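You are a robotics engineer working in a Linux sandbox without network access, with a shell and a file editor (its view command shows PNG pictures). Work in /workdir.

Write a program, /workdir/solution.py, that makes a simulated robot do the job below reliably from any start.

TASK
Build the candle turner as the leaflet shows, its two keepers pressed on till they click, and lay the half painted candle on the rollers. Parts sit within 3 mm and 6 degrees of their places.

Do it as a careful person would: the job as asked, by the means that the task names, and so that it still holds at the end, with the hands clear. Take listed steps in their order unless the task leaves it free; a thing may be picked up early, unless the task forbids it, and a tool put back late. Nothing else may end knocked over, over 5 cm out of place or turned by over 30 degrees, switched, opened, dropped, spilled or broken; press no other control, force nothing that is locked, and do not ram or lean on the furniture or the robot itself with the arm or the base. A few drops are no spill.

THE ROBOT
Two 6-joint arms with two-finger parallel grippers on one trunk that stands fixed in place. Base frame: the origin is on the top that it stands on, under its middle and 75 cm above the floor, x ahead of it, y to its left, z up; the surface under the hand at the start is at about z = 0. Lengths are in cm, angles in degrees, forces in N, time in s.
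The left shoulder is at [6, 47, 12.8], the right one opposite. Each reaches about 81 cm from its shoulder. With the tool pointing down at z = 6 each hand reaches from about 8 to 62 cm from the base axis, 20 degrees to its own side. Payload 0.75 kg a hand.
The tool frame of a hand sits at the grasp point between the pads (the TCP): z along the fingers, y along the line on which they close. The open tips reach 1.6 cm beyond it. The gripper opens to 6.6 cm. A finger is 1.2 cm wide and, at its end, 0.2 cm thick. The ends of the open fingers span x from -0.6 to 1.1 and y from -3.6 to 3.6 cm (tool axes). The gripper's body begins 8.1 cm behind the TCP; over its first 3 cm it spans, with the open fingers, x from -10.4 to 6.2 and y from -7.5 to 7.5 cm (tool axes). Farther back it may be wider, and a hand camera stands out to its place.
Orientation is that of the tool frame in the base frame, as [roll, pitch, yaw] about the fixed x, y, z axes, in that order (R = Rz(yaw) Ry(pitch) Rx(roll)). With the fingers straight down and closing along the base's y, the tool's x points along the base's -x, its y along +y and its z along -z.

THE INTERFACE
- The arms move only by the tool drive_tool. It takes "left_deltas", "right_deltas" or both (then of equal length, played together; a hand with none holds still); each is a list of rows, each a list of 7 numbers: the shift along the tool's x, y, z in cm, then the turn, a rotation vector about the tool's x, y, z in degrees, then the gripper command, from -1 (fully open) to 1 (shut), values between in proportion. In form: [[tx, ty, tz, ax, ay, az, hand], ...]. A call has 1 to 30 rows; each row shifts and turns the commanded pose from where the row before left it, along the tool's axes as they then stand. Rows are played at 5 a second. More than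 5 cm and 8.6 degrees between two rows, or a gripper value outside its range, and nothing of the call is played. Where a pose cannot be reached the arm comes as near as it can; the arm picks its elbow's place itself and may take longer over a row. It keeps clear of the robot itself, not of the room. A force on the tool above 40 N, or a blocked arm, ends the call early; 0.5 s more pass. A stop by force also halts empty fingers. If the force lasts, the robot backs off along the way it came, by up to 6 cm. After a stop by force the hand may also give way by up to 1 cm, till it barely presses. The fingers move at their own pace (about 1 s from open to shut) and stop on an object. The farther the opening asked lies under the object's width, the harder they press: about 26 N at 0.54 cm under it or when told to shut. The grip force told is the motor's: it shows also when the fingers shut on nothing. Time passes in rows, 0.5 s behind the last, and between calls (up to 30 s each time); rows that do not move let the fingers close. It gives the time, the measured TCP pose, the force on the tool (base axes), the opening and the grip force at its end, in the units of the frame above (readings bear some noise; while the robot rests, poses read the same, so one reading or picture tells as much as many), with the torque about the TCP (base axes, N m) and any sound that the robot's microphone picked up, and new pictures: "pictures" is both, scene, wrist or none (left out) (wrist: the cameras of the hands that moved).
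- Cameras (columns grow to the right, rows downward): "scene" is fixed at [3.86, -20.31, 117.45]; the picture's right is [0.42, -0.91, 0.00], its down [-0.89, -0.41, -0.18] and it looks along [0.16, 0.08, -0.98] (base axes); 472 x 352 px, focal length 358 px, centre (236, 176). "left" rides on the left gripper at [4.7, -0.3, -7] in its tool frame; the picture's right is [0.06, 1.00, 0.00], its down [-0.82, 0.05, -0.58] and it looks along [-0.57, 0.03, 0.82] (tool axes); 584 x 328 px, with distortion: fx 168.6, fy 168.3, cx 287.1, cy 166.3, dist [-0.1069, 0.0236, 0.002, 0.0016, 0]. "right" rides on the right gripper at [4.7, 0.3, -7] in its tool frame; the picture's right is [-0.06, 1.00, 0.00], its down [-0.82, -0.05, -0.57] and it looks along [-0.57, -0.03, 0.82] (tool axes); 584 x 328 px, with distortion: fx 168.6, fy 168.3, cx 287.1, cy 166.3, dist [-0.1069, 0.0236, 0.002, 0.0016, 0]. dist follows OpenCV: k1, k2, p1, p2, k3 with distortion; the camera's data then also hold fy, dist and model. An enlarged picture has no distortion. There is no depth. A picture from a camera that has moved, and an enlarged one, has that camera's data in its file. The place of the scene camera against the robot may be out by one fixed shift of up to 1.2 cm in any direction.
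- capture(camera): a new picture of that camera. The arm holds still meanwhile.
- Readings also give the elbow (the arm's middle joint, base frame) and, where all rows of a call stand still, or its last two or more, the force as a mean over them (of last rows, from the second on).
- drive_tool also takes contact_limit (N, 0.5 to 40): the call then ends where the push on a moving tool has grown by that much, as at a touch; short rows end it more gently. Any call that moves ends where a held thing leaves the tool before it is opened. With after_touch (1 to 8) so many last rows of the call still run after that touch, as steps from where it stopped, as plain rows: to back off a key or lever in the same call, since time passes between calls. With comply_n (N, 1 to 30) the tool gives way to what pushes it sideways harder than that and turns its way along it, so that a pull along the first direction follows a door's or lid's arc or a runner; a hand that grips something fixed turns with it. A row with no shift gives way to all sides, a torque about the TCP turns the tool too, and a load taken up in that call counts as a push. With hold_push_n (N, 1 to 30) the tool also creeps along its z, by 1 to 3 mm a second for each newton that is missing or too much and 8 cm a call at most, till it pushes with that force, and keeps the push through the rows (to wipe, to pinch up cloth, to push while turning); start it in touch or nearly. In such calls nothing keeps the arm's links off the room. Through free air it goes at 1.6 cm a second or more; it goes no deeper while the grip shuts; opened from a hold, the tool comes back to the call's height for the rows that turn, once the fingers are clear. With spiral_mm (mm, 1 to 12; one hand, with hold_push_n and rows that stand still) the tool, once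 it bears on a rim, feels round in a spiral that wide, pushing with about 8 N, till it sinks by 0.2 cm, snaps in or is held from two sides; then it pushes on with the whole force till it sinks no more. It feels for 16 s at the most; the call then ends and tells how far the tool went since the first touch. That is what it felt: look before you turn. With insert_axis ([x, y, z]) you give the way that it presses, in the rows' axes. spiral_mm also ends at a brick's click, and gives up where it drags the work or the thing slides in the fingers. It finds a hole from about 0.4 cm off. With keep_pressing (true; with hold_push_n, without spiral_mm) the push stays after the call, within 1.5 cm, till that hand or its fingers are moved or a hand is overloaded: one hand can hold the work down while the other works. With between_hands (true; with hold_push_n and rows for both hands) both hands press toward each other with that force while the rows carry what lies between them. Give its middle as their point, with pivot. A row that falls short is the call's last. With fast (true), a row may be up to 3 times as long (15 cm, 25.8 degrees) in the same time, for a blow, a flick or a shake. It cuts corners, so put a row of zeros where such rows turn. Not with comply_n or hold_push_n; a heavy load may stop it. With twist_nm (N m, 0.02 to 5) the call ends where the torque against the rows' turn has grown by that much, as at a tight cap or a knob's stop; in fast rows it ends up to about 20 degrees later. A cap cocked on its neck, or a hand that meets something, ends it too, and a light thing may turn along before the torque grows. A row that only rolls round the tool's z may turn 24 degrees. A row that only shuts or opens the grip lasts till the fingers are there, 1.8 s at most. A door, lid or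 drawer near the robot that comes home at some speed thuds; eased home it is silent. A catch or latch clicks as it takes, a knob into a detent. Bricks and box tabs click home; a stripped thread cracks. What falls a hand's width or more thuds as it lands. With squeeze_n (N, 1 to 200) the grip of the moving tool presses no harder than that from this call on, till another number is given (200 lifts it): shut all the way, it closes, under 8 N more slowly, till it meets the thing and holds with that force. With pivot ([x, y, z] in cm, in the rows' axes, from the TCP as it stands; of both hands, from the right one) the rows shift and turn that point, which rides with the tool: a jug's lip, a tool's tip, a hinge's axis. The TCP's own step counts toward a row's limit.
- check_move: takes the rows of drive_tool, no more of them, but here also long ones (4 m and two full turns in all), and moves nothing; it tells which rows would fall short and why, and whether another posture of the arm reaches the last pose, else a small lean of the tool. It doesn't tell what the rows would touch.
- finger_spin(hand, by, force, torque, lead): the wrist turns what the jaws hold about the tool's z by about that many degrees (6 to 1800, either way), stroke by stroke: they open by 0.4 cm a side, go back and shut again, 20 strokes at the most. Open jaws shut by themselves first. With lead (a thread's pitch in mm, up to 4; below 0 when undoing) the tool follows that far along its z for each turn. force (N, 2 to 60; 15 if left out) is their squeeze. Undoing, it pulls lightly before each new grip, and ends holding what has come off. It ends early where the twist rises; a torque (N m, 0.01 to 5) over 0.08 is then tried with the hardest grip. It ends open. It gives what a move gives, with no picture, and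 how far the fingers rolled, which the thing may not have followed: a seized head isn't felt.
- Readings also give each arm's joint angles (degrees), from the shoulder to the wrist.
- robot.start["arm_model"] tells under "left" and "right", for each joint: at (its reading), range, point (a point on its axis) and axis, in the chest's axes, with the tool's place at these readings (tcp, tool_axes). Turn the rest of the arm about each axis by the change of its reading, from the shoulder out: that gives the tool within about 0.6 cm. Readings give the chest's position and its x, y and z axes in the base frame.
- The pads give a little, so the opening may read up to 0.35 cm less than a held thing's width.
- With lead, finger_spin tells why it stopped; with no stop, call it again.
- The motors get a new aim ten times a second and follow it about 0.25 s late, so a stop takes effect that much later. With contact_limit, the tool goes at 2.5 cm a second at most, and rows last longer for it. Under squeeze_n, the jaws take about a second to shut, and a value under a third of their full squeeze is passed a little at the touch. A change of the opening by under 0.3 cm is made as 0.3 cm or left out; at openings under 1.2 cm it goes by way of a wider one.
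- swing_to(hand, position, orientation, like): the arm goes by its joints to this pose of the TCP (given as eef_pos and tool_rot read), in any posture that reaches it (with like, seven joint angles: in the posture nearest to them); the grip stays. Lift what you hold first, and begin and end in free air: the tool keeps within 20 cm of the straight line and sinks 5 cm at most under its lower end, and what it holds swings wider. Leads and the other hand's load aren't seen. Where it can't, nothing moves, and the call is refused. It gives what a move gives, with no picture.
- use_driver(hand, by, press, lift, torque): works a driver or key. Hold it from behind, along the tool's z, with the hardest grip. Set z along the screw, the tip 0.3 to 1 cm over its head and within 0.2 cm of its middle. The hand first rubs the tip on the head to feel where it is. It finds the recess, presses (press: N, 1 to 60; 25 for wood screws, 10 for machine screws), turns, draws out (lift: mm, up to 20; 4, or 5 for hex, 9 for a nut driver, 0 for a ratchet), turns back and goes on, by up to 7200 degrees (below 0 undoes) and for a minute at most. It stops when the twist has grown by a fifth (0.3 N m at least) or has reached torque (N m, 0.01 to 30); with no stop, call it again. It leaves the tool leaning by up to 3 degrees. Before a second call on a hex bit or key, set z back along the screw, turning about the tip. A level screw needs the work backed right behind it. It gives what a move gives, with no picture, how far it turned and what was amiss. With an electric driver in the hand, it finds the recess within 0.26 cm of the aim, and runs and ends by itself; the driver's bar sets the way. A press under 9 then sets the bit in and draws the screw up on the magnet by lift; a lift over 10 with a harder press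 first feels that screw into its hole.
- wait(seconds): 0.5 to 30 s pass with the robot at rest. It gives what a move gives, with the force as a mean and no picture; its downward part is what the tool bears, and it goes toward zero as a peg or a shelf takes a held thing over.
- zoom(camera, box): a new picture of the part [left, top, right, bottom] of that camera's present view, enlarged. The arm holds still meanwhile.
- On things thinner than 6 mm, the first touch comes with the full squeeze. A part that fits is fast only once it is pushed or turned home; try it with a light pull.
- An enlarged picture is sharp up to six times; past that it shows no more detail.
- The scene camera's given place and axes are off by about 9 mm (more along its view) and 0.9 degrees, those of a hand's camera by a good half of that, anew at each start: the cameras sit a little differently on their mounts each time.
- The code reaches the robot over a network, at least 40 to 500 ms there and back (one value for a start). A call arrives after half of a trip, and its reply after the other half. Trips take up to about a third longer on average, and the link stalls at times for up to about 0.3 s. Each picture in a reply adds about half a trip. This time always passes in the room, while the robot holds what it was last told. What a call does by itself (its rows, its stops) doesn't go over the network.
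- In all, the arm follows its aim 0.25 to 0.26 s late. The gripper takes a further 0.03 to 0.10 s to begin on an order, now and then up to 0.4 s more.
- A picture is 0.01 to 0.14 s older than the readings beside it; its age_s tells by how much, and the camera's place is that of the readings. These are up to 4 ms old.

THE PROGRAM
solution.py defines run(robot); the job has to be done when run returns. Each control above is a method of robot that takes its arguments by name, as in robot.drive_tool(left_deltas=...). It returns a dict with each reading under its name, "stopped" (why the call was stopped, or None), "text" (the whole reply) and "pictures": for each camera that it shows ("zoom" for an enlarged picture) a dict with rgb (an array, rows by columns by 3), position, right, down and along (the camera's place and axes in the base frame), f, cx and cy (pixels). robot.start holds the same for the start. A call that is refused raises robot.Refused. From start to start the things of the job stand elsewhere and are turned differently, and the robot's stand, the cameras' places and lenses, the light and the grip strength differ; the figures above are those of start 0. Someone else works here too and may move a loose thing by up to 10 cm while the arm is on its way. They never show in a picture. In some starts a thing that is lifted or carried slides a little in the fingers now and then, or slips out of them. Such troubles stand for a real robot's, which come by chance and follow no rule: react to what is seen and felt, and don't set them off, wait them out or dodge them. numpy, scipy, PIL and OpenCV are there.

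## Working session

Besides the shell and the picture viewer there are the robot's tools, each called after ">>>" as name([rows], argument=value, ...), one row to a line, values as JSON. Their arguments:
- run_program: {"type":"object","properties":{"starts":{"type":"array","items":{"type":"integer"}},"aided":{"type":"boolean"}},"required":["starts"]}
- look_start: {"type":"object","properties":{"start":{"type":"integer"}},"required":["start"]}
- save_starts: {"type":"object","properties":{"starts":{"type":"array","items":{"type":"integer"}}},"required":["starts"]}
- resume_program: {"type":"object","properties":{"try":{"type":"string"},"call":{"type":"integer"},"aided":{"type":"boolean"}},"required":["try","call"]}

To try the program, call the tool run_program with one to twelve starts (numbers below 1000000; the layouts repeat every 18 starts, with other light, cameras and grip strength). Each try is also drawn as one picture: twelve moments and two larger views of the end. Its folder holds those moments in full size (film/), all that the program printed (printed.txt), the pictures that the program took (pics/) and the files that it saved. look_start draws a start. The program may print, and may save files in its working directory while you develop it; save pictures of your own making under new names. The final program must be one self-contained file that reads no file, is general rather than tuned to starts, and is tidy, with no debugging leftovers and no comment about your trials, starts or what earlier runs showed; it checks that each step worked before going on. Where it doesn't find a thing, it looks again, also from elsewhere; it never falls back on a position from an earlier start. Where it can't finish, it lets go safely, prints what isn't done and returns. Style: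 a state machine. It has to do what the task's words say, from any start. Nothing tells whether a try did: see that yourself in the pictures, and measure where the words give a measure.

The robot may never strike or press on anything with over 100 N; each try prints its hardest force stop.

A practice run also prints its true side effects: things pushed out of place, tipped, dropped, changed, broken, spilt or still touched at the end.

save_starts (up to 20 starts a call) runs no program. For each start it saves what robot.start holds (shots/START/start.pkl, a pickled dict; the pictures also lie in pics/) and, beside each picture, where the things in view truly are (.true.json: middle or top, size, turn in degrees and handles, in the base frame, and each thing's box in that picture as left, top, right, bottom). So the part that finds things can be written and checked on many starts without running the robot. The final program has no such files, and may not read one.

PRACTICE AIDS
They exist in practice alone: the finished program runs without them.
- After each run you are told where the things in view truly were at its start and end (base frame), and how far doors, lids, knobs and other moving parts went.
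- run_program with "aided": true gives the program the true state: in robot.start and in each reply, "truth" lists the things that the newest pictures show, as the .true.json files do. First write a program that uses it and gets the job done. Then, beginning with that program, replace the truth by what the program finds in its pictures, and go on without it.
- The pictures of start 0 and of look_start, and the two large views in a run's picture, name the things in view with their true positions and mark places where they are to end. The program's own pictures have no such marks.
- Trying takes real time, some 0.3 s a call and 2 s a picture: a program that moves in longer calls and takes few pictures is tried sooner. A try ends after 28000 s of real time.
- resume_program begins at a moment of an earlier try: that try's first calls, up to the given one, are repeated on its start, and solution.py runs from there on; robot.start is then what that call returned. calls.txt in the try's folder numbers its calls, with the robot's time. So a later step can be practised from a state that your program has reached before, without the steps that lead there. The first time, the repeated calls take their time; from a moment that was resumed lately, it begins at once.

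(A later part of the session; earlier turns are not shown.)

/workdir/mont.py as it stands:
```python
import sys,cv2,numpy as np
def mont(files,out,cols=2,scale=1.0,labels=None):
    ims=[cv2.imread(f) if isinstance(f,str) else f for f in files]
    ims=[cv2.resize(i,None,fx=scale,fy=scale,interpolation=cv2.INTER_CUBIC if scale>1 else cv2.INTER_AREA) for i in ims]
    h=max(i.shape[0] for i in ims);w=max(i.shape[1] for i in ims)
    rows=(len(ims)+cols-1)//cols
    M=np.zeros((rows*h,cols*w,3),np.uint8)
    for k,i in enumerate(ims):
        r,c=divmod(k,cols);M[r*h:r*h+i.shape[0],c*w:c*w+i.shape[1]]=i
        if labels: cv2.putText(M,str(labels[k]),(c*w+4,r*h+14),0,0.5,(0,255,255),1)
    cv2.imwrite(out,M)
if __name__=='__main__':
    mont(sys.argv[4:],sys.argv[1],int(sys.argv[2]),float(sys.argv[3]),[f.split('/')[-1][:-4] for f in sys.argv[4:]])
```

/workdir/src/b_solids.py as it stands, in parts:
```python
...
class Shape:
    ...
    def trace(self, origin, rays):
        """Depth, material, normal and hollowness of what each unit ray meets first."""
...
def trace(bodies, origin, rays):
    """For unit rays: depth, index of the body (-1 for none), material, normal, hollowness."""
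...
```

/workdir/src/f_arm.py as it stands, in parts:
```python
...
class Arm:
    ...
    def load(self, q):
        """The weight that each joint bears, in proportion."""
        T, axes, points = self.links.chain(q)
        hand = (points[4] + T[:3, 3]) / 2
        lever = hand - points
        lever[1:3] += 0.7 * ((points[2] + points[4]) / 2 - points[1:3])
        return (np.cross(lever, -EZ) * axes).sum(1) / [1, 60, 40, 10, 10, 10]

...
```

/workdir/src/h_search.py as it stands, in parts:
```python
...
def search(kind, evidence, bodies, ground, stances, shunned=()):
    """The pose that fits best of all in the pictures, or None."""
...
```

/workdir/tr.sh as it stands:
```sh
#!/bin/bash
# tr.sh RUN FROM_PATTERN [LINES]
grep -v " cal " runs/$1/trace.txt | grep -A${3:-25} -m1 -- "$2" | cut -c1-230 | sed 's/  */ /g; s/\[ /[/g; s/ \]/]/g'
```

View /workdir/tmp/b.png

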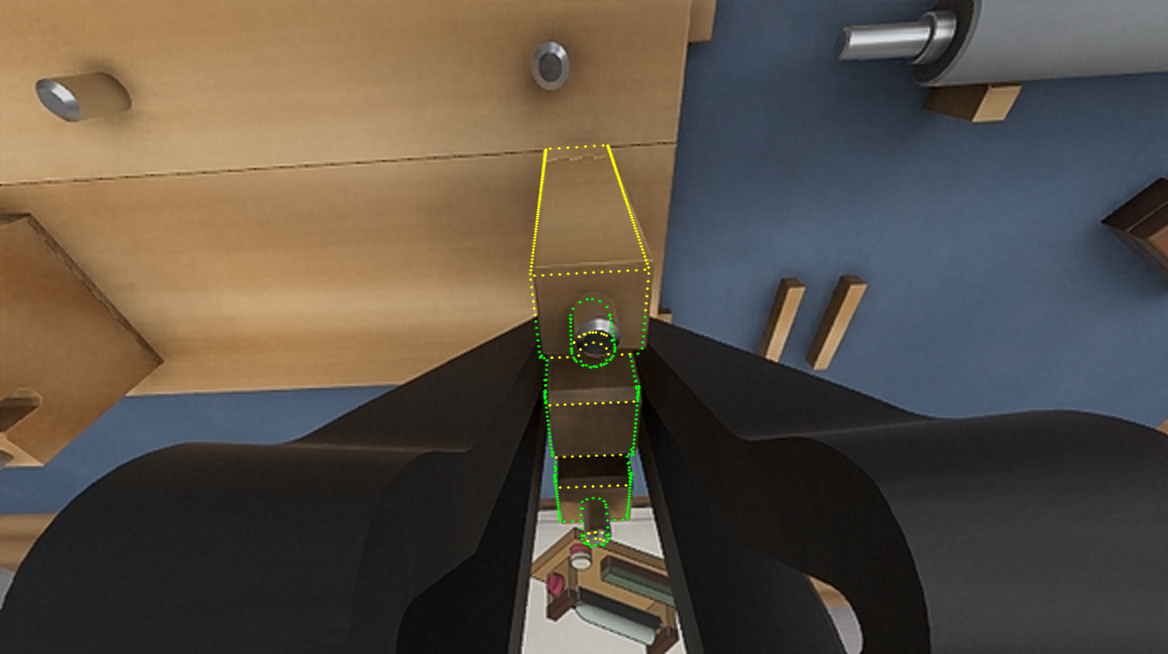

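```bash
cd /workdir && cat > tmp/stat_ins.py <<'E'
import sys,re,glob,numpy as np
pat=sys.argv[1]
def vec(s): return np.array(s.split(),float)
for f in sorted(sum((glob.glob('/workdir/runs/%s*/trace.txt'%r) for r in sys.argv[2:]),[])):
    L=[l for l in open(f) if ' cal ' not in l]
    for i,l in enumerate(L):
        if '== insert' in l and pat in l:
            j=i-1
            while ' load ' not in L[j]: j-=1
            m=re.search(r'load ([\d.]+).*vs target \[(.*?)\] \[(.*?)\].*ERR \[(.*?)\]',L[j]);k=j
            while ' move ' not in L[k]: k-=1
            mv=lambda s:[vec(x) for x in re.findall(r'\[(.*?)\]',s)[1:3]]
            a=mv(L[i-1]) if ' move ' in L[i-1] else mv(L[k]);b=mv(L[i+1])
            e=i+1
            while '==' not in L[e]: e+=1
            n=sum(' move ' in x for x in L[i+1:e] );ms=[mv(x)[0] for x in L[i+1:e] if ' move ' in x]
            print(f.split('/')[-2][4:],l.split()[4][0],'OK  ' if 'check' in L[e] else 'FAIL',m and m.group(1),'err',m and vec(m.group(4))[:2],'pre',a[0][:2],'1st',b[0],b[1],'2nd',ms[1] if len(ms)>1 else '')
E
python3 tmp/stat_ins.py post 019 018_start20 018_start21 018_start23 018_start24 | sed 's/  */ /g; s/\[ /[/g; s/ \]/]/g'
```

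```text
start20 r OK 0.61 err [-0. 0.01] pre [-0.02 0.] 1st [0.03 0.03 0.01] [-0. -0. -0.1] 2nd [0.05 0.04 0.1]
start20 l FAIL 0.66 err [0.08 -0.06] pre [0.07 0.08] 1st [0.09 0.14 0.42] [0.3 -0.2 -0.] 2nd [-0.07 0.04 0.02]
start20 l FAIL 0.68 err [0. -0.06] pre [0.13 0.13] 1st [0.13 0.13 0.44] [0.2 -0.2 0.] 2nd [-0.13 -0.11 0.04]
start20 l OK 0.68 err [-0.03 -0.01] pre [-0.04 0.05] 1st [-0.03 -0. -0.05] [0.1 -0.1 -0.1] 2nd [-0.04 0. -0.15]
start21 r OK 0.63 err [0.04 -0.05] pre [0.02 0.05] 1st [0.03 -0. 0.25] [0.3 -0.2 -0.2] 2nd [0.08 -0.02 0.12]
start21 l OK 0.63 err [0.2 0.03] pre [0.01 0.06] 1st [0.13 -0.02 0.23] [0.3 -0.2 -0.4] 2nd [0.25 -0.09 -0.1]
start23 r OK 0.60 err [-0.06 -0.03] pre [0.04 0.03] 1st [-0.01 -0.04 0.1] [0. -0.2 -0.2] 2nd [-0.01 -0.02 0.09]
start23 l OK 0.63 err [-0.01 -0.01] pre [-0.02 0.] 1st [-0.06 0.03 0.01] [-0.3 0.3 0.] 2nd [-0.08 -0.02 0.05]
start24 r OK 0.63 err [0.03 0.04] pre [-0.01 -0.01] 1st [0.03 0.06 -0.06] [-0.2 0.1 0.1] 2nd [0.07 0.03 -0.13]
start24 l FAIL 0.62 err [-0.23 -0.] pre [0.09 -0.04] 1st [-0.06 0.16 0.46] [0.1 -0.1 0.1] 2nd [-0.05 0.26 0.23]
start24 l OK 0.63 err [-0.19 -0.01] pre [-0.1 -0.21] 1st [-0.07 0.07 0.16] [-0.1 0.1 -0.3] 2nd [-0.09 0.05 0.2]
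start36 r FAIL 0.64 err [0.04 -0.07] pre [0.11 0.05] 1st [0.12 0.06 0.35] [0.2 -0.3 0.2] 2nd [0.04 0.05 -0.08]
start36 r OK 0.65 err [-0.03 -0.03] pre [0.03 -0.04] 1st [-0.01 -0. 0.1] [0.1 0.1 0.2] 2nd [0.04 -0.03 0.14]
start36 l OK 0.67 err [-0.02 -0.05] pre [0.01 0.03] 1st [-0.01 -0.08 0.14] [0.1 -0.3 -0.1] 2nd [0.01 -0.05 0.07]
start37 r OK 0.58 err [-0. -0.] pre [-0.03 -0.04] 1st [0.05 0.03 0.22] [-0.1 0.1 -0.2] 2nd [0.04 -0. 0.23]
start37 l OK 0.62 err [-0.02 -0.04] pre [0.04 -0.02] 1st [0.03 -0.01 -0.17] [-0.1 -0.1 -0.] 2nd [0.04 0.01 -0.1]
start42 r OK 0.64 err [0.01 0.01] pre [0.01 0.01] 1st [0.08 -0.02 0.08] [0.1 0.3 -0.1] 2nd [0.07 -0.03 0.02]
start42 l OK 0.70 err [-0. -0.03] pre [0.03 0.02] 1st [-0.01 -0.07 -0.01] [-0.1 -0. -0.1] 2nd [-0. -0.06 0.01]
start43 r FAIL 0.53 err [-0.03 -0.04] pre [0.05 -0.04] 1st [0.12 0.09 0.35] [0.3 -0.2 -0.2] 2nd [0.08 0.07 -0.02]
start43 r OK 0.53 err [0. 0.02] pre [-0.01 -0.03] 1st [0.06 0.03 0.05] [0. -0.1 0.] 2nd [0.04 0.04 0.11]
start43 l FAIL 0.48 err [-0.14 -0.04] pre [0.03 -0.03] 1st [-0.06 0.05 0.44] [0.2 -0. 0.4] 2nd [-0.13 0.03 -0.08]
start43 l OK 0.50 err [-0.08 0.03] pre [-0.03 -0.01] 1st [-0. -0.01 -0.07] [0.1 -0.1 -0.1] 2nd [-0.03 -0.05 -0.15]
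start46 r OK 0.59 err [-0.13 -0.06] pre [-0.04 -0.] 1st [-0.08 0. -0.] [0.1 0. -0.1] 2nd [-0.11 -0.02 -0.]
start46 l OK 0.69 err [0.03 -0.03] pre [0.03 0.01] 1st [0.06 0.01 0.05] [-0.1 -0.1 0.1] 2nd [0.05 0.03 0.02]
start47 r OK 0.55 err [0.02 -0.04] pre [0.05 0.1] 1st [0.06 0.07 0.27] [0. -0.1 0.2] 2nd [0.07 -0.05 0.01]
start47 l OK 0.60 err [0.07 -0.05] pre [-0. -0.01] 1st [0.03 -0.04 0.09] [0. -0. -0.3] 2nd [0.05 -0. 0.03]
start48 r OK 0.57 err [-0.01 -0.07] pre [-0.01 0.] 1st [0.06 -0.01 0.1] [-0. 0.2 0.1] 2nd [0.03 -0.03 0.06]
start48 l OK 0.71 err [0.06 0.03] pre [0.02 0.01] 1st [0.06 -0.05 -0.1] [0.3 -0. -0.] 2nd [0.05 -0. -0.22]
start49 r OK 0.51 err [0.04 -0.05] pre [-0.03 -0.02] 1st [0.01 -0. 0.06] [0.1 0.1 -0.] 2nd [-0. 0.04 0.01]
start49 l FAIL 0.59 err [0.09 -0.03] pre [-0.01 0.01] 1st [0.13 0.03 0.39] [0.1 -0.5 0.1] 2nd [-0.09 0.03 -0.13]
start49 l OK 0.59 err [0.15 -0.03] pre [-0.03 0.02] 1st [0.16 -0.03 0.15] [0.1 0.1 0.] 2nd [0.19 -0.04 0.19]
start50 r OK 0.55 err [0.08 -0.11] pre [-0.04 -0.03] 1st [0.13 0.03 0.28] [-0.1 -0. -0.] 2nd [0.12 -0. 0.05]
start50 l FAIL 0.74 err [-0. -0.01] pre [-0.04 0.01] 1st [0.06 0.05 0.36] [0.1 0. -0.] 2nd [0.04 0.08 0.11]
start50 l OK 0.73 err [-0.04 -0.08] pre [0.05 0.01] 1st [-0.07 0.03 -0.] [-0. 0.1 0.1] 2nd [-0.06 0.03 -0.01]
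start51 r OK 0.58 err [0.07 -0.05] pre [0.06 0.06] 1st [0.03 -0.07 -0.09] [0.1 -0.1 0.] 2nd [-0.03 -0.12 -0.17]
start51 l OK 0.70 err [0.12 0.01] pre [-0.02 -0.02] 1st [0.09 -0.06 -0.12] [-0. -0.1 -0.1] 2nd [0.08 -0.08 -0.02]
start52 r OK 0.56 err [0. -0.08] pre [-0.09 0.01] 1st [0.09 0.02 0.14] [-0. -0. -0.2] 2nd [0.12 -0.01 0.1]
start52 l FAIL 0.47 err [0.11 0.06] pre [0. 0.02] 1st [-0.03 0.02 0.35] [0.1 -0. -0.1] 2nd [-0.03 0.02 -0.08]
start52 l FAIL 0.54 err [0.16 -0.03] pre [-0.11 0.05] 1st [-0.04 0.1 0.22] [0.3 -0.2 -0.1] 2nd [0.12 0.06 0.45]
start52 l FAIL 0.57 err [0.25 0.01] pre [-0.02 0.03] 1st [-0.15 0.03 0.22] [0.1 0.1 0.1] 2nd [-0.03 0.03 0.52]
start52 l FAIL 0.64 err [0.2 0.] pre [0.03 0.04] 1st [0.07 0.05 0.33] [0.3 -0.3 -0.3] 2nd [-0.03 -0.13 -0.01]
start52 l OK 0.59 err [0.07 0.07] pre [0.04 -0.02] 1st [-0.01 0.1 0.03] [0.2 -0.1 0.3] 2nd [-0.01 0.1 0.14]
start53 r OK 0.63 err [0.12 -0.02] pre [-0.02 0.01] 1st [0.16 0.02 0.04] [0.1 -0.1 -0.] 2nd [0.15 -0.01 0.06]
start53 l OK 0.65 err [-0.02 -0.01] pre [0.04 0.03] 1st [0.01 -0.02 0.07] [0.1 0.1 -0.1] 2nd [0.01 -0.02 0.02]
```

```bash
cd /workdir && for a in "43 find left k" "43 find hand" "52 find left k" "53 find left p" "51 find candle"; do set -- $a; n=$1; shift; echo "--- $n"; grep -v " cal " runs/019_start$n/trace.txt | grep -B6 -A6 -m1 "== $*" | cut -c1-200 | sed 's/  */ /g; s/\[ /[/g; s/ \]/]/g'; done; ./tr.sh 019_start51 "== bring candle" 24
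```

```text
--- 43
180 286 move l [11.6 31.6 10.2] [-0.02 -0.06 0.11] [0.1 -0.2 0.1] w6.57 [-12. 8. -1.]
181 286 refine 0.90 [0.03 -0.01 -0.] [-0.1 0.1 -0.5] [11.31 31.84 0.9] r[0. -0. 147.] ERR [0.01 0.04 -0.] z[-0. -0.] tilt 0
182 288 move l [11.6 31.8 5.5] [-0.06 0.14 -0.07] [0. 0.1 0.3] w3.38 [1. -1. 4.]
183 288 refine 0.01 [-0.01 0. 0.] [-0. -0. 0.1] [11.3 31.84 0.9] r[0. 0. 147.] ERR [7.3 -0.86 0.] z[-0. 0.] tilt 0
184 291 move l [11.5 31.8 11.4] [-0.01 0.06 -0.08] [0.1 0.2 0.1] w3.38 [0. -0. -5.]
185 293 grip w6.57 0.0
185 293 == find left keeper 
186 293 search -> [3.94 32.78 0.9] r[0. -0. 155.]
186 293 == prepare left keeper 
186 293 plan left [3.94 32.78 0.9] r[0. -0. 155.] tilt 0 w1.6 open 3.4 [-13. 14. 0.9] r[0. 0. 120.]
186 293 == approach left keeper 
187 296 move l [4.2 32.5 10.] [-0.09 -0.11 -0.07] [-0. 0. -0.1] w6.57 [11. -7. -1.]
188 296 refine 0.88 [0.03 -0.08 -0.] [0. 0. 0.2] [3.98 32.7 0.9] r[0. -0. 155.] ERR [-0.02 -0. -0.] z[-0. -0.] tilt 0
--- 43
233 373 == grasp hand rest 
234 375 grip w2.13 32.0
235 376 move r [-24.2 -1.2 5.3] [-0.11 0.08 0.22] [-0.2 0. 0.1] w1.44 [0. -1. -6.]
235 376 == recover hand rest 
236 378 grip w6.61 0.1
237 380 move r [-24.2 -0.9 10.7] [0.04 0.12 0.18] [0.1 -0.1 -0.1] w6.61 [1. 0. -5.]
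237 380 == find hand rest 
238 380 search -> [-23.96 -1.41 -0.] r[-0. -0. 17.]
238 380 == prepare hand rest 
238 380 plan right [-23.96 -1.41 -0.] r[-0. -0. 17.] tilt 0 w2.2 open 4.0 seat
238 380 == approach hand rest 
239 382 move r [-24. -1. 9.8] [0.08 0.04 0.29] [0.1 -0.2 -0.1] w6.61 [0. 2. 4.]
240 382 refine 0.99 [-0.02 0. -0.] [-0. -0. -0.] [-23.99 -1.41 -0.] r[-0. -0. 17.] ERR [0.01 -0.11 -0.] z[-0. 0.] tilt 0
--- 52
235 368 move r [-13.3 14.1 10.1] [-0.12 -0.04 -0.02] [-0.1 -0.1 -0.2] w6.60 [-4. -11. -0.]
236 368 refine 0.92 [0.06 -0.09 -0.] [-0.1 -0.1 -0.2] [-12.98 13.83 0.9] r[-0. 0. 120.] ERR [0.02 0.04 -0.] z[-0. 0.] tilt 0
237 370 move r [-13. 13.9 5.5] [0.09 -0.07 -0.14] [-0.1 0.1 0.3] w3.41 [0. 2. 3.]
238 370 refine 0.01 [-0.01 -0.03 0.] [0.1 0.1 0.1] [-12.99 13.8 0.9] r[-0. -0. 120.] ERR [0.71 6.6 -0.] z[-0. 0.] tilt 0
239 372 move r [-12.9 14. 11.4] [0.05 0.02 -0.02] [-0.1 -0.1 0.1] w3.41 [1. 2. -6.]
240 374 grip w6.60 0.0
240 374 == find left keeper 
241 374 search -> [-13.72 7.21 0.9] r[0. 0. 113.]
241 374 == prepare left keeper 
241 374 plan right [-13.72 7.21 0.9] r[0. 0. 113.] tilt 8 w1.6 open 3.4 seat
241 374 == approach left keeper 
242 376 move r [-13.7 7.4 10.3] [0.07 -0.03 0.2] [-0.2 -0. 0.] w6.60 [5. 11. 1.]
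243 376 refine 0.88 [-0.03 0.04 -0.] [-0.1 -0.1 -0.4] [-13.75 7.25 0.9] r[-0. 0. 112.] ERR [-0.05 0.05 -0.] z[-0. 0.] tilt 0
--- 53
 46 68 == prepare left post 
 46 68 plan right [5.05 17.53 0.9] r[0. -0. -0.] tilt 15 w1.4 open 3.2 seat
 46 68 == approach left post 
 48 77 move r [4.4 17.6 12.3] [0.07 0.07 -0.01] [0. 0. -0.1] w6.59 [-8. -13. -2.]
 49 77 refine 0.13 [-0.12 0.1 0.] [-0.1 0.3 1.7] [4.92 17.63 0.9] r[0. -0. 2.] ERR [3.42 26.13 -0.65] z[-0.6 -0.6] tilt 0
 50 78 grip w6.59 0.0
 50 78 == find left post 
 51 78 search -> None
 53 87 move r [-8.1 -35.9 25.] [0.01 0.09 0.06] [-0.2 0.1 0.2] w6.59 [6. -1. 2.]
 59 87 search -> [5.02 -17.55 0.9] r[-0. -0. 0.]
 59 87 == prepare left post 
 59 87 plan right [5.02 -17.55 0.9] r[-0. -0. 0.] tilt 0 w1.4 open 3.2 seat
 59 87 == approach left post 
--- 51
248 393 plan left [-4.67 28.23 4.16] r[-6. 0. -1.] tilt 0 w2.2 open 4.0 [-13. 14. 2.01] r[0. 0. 30.]
248 393 == approach candle 
249 399 move r [-13. -40.6 25.2] [-0.11 -0.14 0.15] [-0.2 -0.1 0.1] w6.61 [5. -2. 3.]
250 403 move l [-4.7 28.4 12.3] [-0. -0.11 0.02] [0.1 -0.2 -0.1] w6.61 [-7. 8. -3.]
251 403 refine 0.10 [-0.1 0.14 0.19] [-14.3 0.4 -0.5] [-4.76 28.37 4.36] r[-21. 0. -2.] ERR [-0.66 52.97 1.56] z[-0.8 3.] tilt 90
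252 405 grip w6.61 0.0
252 405 == find candle 
253 405 search -> [-4.05 -22.14 3.2] r[-2. -0. 1.]
253 405 == prepare candle 
253 405 plan right [-4.05 -22.14 3.2] r[-2. -0. 1.] tilt 0 w2.2 open 4.0 seat
253 405 == approach candle 
254 410 move l [-11.5 63.4 24.7] [0.01 -0.04 0.07] [-0. -0.2 -0.] w6.61 [6. 1. 4.]
255 414 move r [-4.2 -21.2 11.4] [-0.09 -0.08 0.12] [0.2 -0.2 -0.] w6.61 [-0. 1. 4.]
261 422 == bring candle 
262 426 move r [1.4 0.5 13.9] [-0.13 -0.14 -0.06] [0.1 0.2 0.1] w2.07 [-10. -10. -4.]
263 427 move r [1.4 0.6 11.7] [-0.11 -0.05 -0.15] [-0.2 -0.1 -0.] w2.07 [1. 2. 3.]
264 427 load 0.39 [0.79 0.01 -0.19] [0.1 1.6 0.1] vs target [-0.11 -0.86 2.54] [-1.9 -0.1 -0.2] ERR [-0. 1.58 0.06] z[0. 0.1] tilt 90
264 427 base 0.97 [-0.05 -0.01 0.] [-0. -0. -0.1]
265 429 move r [1.4 1.3 10.7] [-0.04 -0.03 -0.01] [-0.1 -0.1 0.2] w2.07 [1. 2. 5.]
266 429 load 0.78 [1.47 0.01 -0.02] [0.2 0.6 0.1] vs target [-0.02 -1.47 1.41] [-0.8 -0.1 0.] ERR [0.03 0.16 0.03] z[0.1 -0.1] tilt 91
266 429 base 1.00 [-0.05 0. 0.] [-0. -0. -0.1]
267 432 move r [1.5 2.6 10.3] [0.07 -0.19 -0.1] [-0.1 0.2 -0.3] w2.04 [0. -1. 2.]
268 433 move r [1.5 2.8 10.3] [0.03 -0.04 0.01] [-0. 0.1 -0.1] w2.04 [-5. -7. 1.]
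268 433 == insert candle 
269 434 move r [1.5 2.8 9.7] [0.01 0.01 0.3] [0.1 -0.1 -0.1] w2.04 [4. 3. 10.]
270 434 load 0.85 [0.05 0. -0.03] [0. 5.7 0.] vs target [0.01 -0.02 0.64] [-5.7 -0.1 -0.] ERR [-0.03 0.03 -0.03] z[0.1 -0.5] tilt 85
270 434 miss 0.03 0.64 5.7 fit 0.82 ERR [-0.03 0.03 -0.04] z[0. -0.5] tilt 85
271 436 move r [1.3 2.8 10.6] [-0.14 0.01 0.28] [0.3 -0.2 -0.1] w2.04 [1. -0. -6.]
271 436 == bring candle tries 1
272 438 move r [1.6 2.7 13.6] [0.11 -0.06 0.03] [0.1 -0.2 -0.4] w2.04 [12. 11. 1.]
273 439 move r [1.3 2.9 11.9] [-0.14 0.11 0.07] [0.1 0.2 0.4] w2.04 [2. 1. 3.]
274 439 load 0.82 [0.08 -0.01 -0.03] [0. -0. 0.] vs target [-0.13 0.01 2.54] [-0. 0.3 0.4] ERR [0.03 -0.05 0.06] z[0.3 -0.2] tilt 91
274 439 base 1.00 [-0.04 0. -0.] [0. -0. -0.]
275 441 move r [1.5 2.8 10.7] [-0.01 -0.04 -0.1] [-0.2 -0.2 -0.2] w2.04 [3. 3. 3.]
276 441 load 0.79 [0. 0. -0.] [-0. 0. -0.] vs target [-0.04 -0.01 1.39] [-0.3 -0. -0.2] ERR [0.03 0.04 0.01] z[0.2 -0.2] tilt 90
276 441 base 1.00 [-0.04 0. -0.] [0. -0. -0.]
277 442 move r [1.4 2.9 10.4] [-0.09 0.03 0.06] [-0.1 0.1 -0.2] w2.04 [1. 1. 3.]
277 442 == insert candle tries 1
```

```bash
cd /workdir && head -32 runs/019_start53/trace.txt | grep -v " cal " | cut -c1-170| sed 's/  */ /g; s/\[ /[/g; s/ \]/]/g' | head -26; grep -A10 "^255" runs/019_start51/trace.txt | cut -c1-170| sed 's/  */ /g; s/\[ /[/g; s/ \]/]/g'; d=runs/019_start51; ls $d/pics | head -30 | grep png | tr '\n' ' '; ls $d | grep ov25;  python3 mont.py tmp/a.png 2 0.8 $(ls $d/ov25*_refine.jpg | tail -2) $(ls $d/pics/*_zoom.png | sed -n '5p;8p')
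```

```text
 0 0 == set_up 
 2 3 move l [26. 52. 25.] [-0.01 0.02 0.01] [-0. 0.2 0.1] w6.59 [6. 1. 4.]
 4 6 move r [26. -52. 25.] [-0.01 0.05 0.04] [-0. 0.2 0.1] w6.59 [6. -1. 4.]
 14 6 search -> [-10.03 24.51 3.] r[0. 0. 0.]
 14 6 search -> [-3.96 24.07 3.] r[-0. -0. 0.]
 14 6 search -> [-19.74 6.92 0.5] r[-2. -5. 31.]
 14 6 search -> [-4.06 -24.58 2.75] r[-0. 0. -0.]
 14 6 search -> [5.05 17.53 0.9] r[0. -0. -0.]
 14 6 search -> [5.4 17.35 1.68] r[3. -7. 12.]
 14 6 search -> [14.38 -26.07 0.9] r[-0. -0. 45.]
 14 6 search -> [3.38 31.73 0.9] r[-0. 0. 78.]
 14 6 search -> [-15.42 -15.63 0.9] r[-0. -0. 0.]
 14 6 == choose 
 14 6 == prepare right post 
 14 6 plan right [5.4 17.35 1.68] r[3. -7. 12.] tilt 23 w1.4 open 3.2 seat
 14 6 == approach right post 
 15 25 move r [-6.2 -10.2 15.7] [-0.25 -0.17 -0.26] [-0.4 0.6 -0.2] w6.59 [-4. -5. -0.]
 16 25 mount True [0.67 0.92 0.92 0.92 0.92 0.92 0.44 0.51 0.4] [-0.07 0.42 0.06] [0.2 0.2 -0.1]
 18 29 move r [-3. 2. 14.1] [0.05 0.04 0.11] [0.2 -0.1 -0.1] w6.59 [-5. -6. -1.]
 20 32 move r [-2. -6. 13.] [0.03 -0.01 -0.] [-0. 0.1 -0.1] w6.59 [7. 6. -0.]
 22 35 move r [4.9 17.2 13.1] [0.01 0.21 -0.1] [0.2 -0.1 -0.] w6.59 [-5. -9. -1.]
 23 35 refine 0.68 [-0.03 0.16 -0.52] [-7.7 6.1 -12.] [5. 17. 1.14] r[-4. -1. 1.] ERR [-0.03 -0.23 0.18] z[0.2 0.3] tilt 0
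 23 35 == prepare right post 
 23 35 plan right [5. 17. 1.14] r[-4. -1. 1.] tilt 23 w1.4 open 3.2 seat
 23 35 == approach right post 
 24 37 move r [4.8 17.4 12.7] [-0.05 0.08 0.08] [0.3 -0. -0.1] w6.59 [-7. -15. -2.]
255 414 move r [-4.2 -21.2 11.4] [-0.09 -0.08 0.12] [0.2 -0.2 -0.] w6.61 [-0. 1. 4.]
256 414 cal 0.93 315 [-0.03 0.03 -0.] [0. 0. 0.] 
256 414 refine 0.39 [0. -0.03 -0.45] [2. 0. -0.5] [-4.05 -22.16 2.75] r[-0. -0. 0.] ERR [0.05 2.44 -0.05] z[0. -0.1] tilt 90
257 417 move r [-4.2 -21.3 6.6] [-0.12 -0.12 0.15] [-0.2 0.2 -0.1] w4.00 [1. 1. 4.]
258 417 cal 0.90 220 [-0.02 0.01 -0.] [0. -0. 0.] 
258 417 refine 0.38 [-0. -0.08 0.] [-0.1 -0. -0.1] [-4.05 -22.25 2.75] r[-0. -0. 0.] ERR [0.05 2.35 -0.05] z[0. -0.1] tilt 90
259 419 move r [-4.1 -21.4 4.] [-0.03 -0.13 0.07] [-0.2 0.1 0.3] w4.00 [2. 2. 5.]
259 419 == grasp candle 
260 420 grip w2.07 23.7
261 422 move r [-4.2 -21.5 6.4] [-0.11 -0.13 0.05] [-0.1 0.4 0.1] w2.07 [-0. 1. -7.]
261 422 == bring candle 
000_left.png 000_right.png 000_scene.png 006_zoom.png 007_zoom.png 008_zoom.png 009_zoom.png 010_zoom.png 012_zoom.png 013_zoom.png 014_zoom.png 015_zoom.png 016_zoom.png 019_zoom.png 020_zoom.png ov251_refine.jpg
ov256_refine.jpg
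ov258_refine.jpg
```

View /workdir/tmp/a.png

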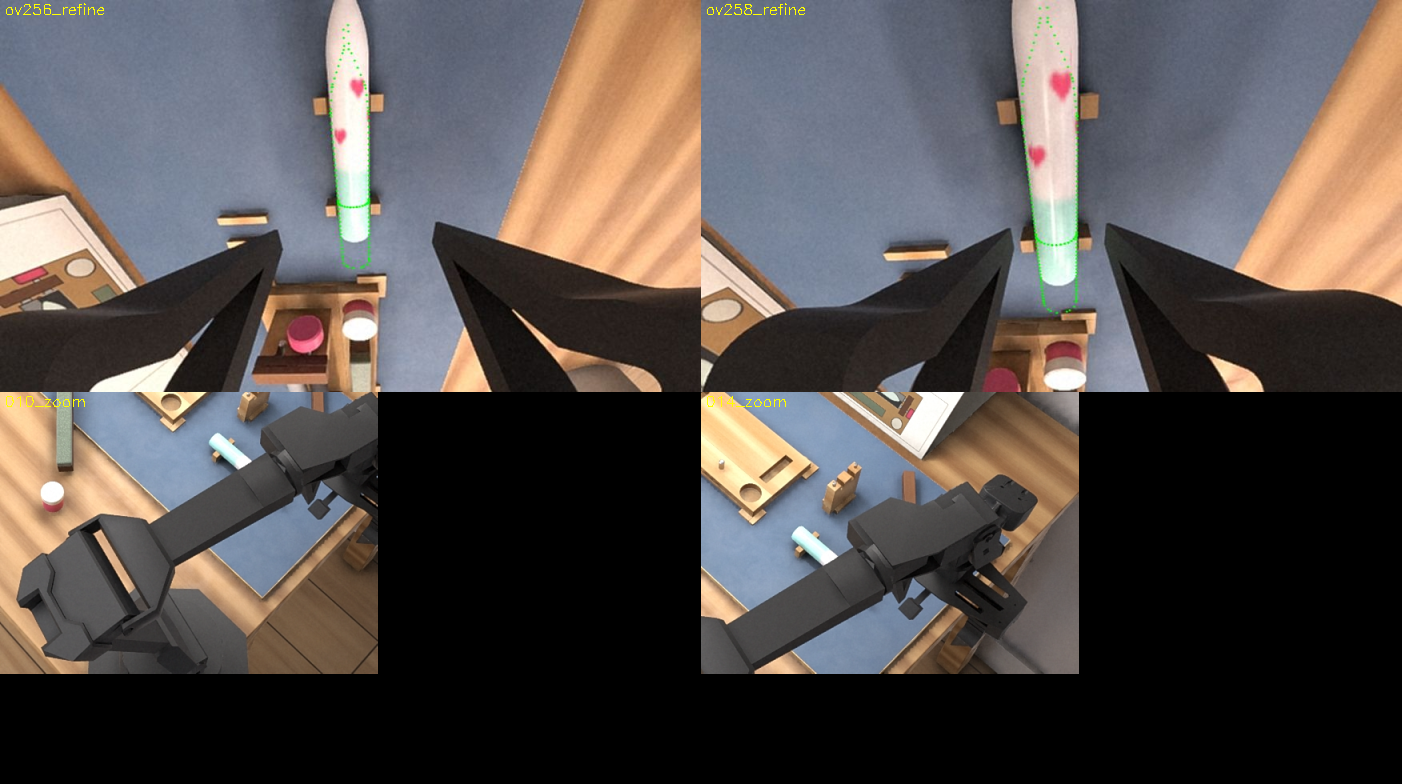

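```bash
cd /workdir && python3 - <<'E'
import glob,json,re,numpy as np,pickle
out=[]
for d in sorted(glob.glob('runs/01[289]_*')+glob.glob('runs/013_*'),key=lambda d:int(d.split('start')[1])):
    st=pickle.load(open(d+'/log.pkl','rb'))[0][0][2];p=st['pictures']['scene'];out.append('%s:%s'%(d.split('start')[1],np.round(p['position']).astype(int).tolist()))
print(' '.join(out).replace(', ',','))
print([ (np.round(pickle.load(open(d+'/log.pkl','rb'))[0][0][2]['right_eef_pos']).astype(int).tolist()) for d in sorted(glob.glob('runs/019_*'))])
R=[]
for f in glob.glob('runs/019*/trace.txt'):
    name=''
    for l in open(f):
        if '== ' in l: name=l.split()[4:6]
        m=re.search(r'refine ([\d.]+).*ERR \[(.*?)\]',l)
        if m: R.append((float(m.group(1)),np.linalg.norm(np.array(m.group(2).split(),float)),f.split('/')[1][-2:],l.split()[0],' '.join(name)))
for r in sorted(R):
    if (r[0]<0.68 and r[0]>0.2) or (r[1]>0.25 and r[0]>0.2): print('%.2f %.2f'%r[:2],*r[2:])
print(len(R))
E
```

```text
0:[4,-20,117] 1:[10,10,101] 2:[4,2,101] 3:[-2,18,136] 4:[12,-33,101] 5:[11,-34,99] 6:[1,4,114] 7:[13,8,103] 8:[17,-30,100] 9:[-4,19,130] 10:[-5,-20,97] 11:[-1,-7,101] 12:[-6,77,101] 13:[-8,-11,109] 14:[-17,114,105] 15:[0,-34,101] 16:[1,19,132] 17:[-16,-16,100] 18:[-11,11,115] 19:[14,1,104] 20:[0,-46,132] 21:[-5,4,113] 22:[-3,-43,132] 23:[15,-32,100] 24:[-4,-9,101] 25:[3,11,101] 26:[-7,-4,96] 36:[-2,-12,118] 37:[15,15,101] 42:[-6,-4,113] 43:[-3,19,134] 46:[-6,-2,97] 47:[-6,-41,132] 48:[5,-2,114] 49:[9,1,114] 50:[4,8,111] 51:[-24,-67,119] 52:[3,9,111] 53:[-7,-9,114]
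[[36, -41, 29], [32, -32, 32], [32, -44, 35], [30, -29, 35], [40, -29, 22], [34, -24, 27], [38, -44, 31], [29, -37, 34], [35, -47, 32], [32, -27, 26], [32, -38, 33], [36, -45, 29]]
0.38 2.35 51 258 candle
0.39 2.44 51 256 candle
0.59 0.05 42 25 right post
0.61 0.04 53 63 left post
0.65 0.05 49 25 right post
0.68 0.29 53 23 right post
0.76 0.36 46 115 plain roller
0.81 0.25 42 258 lacquer pot
0.83 0.28 42 241 lacquer pot
0.84 0.26 43 158 right keeper
0.84 0.32 37 135 right keeper
0.85 0.27 37 137 right keeper
0.86 0.31 52 178 plain roller
0.86 0.35 47 110 plain roller
0.87 0.39 37 230 lacquer pot
0.88 0.41 48 113 plain roller
0.93 0.28 42 109 right keeper
322
```

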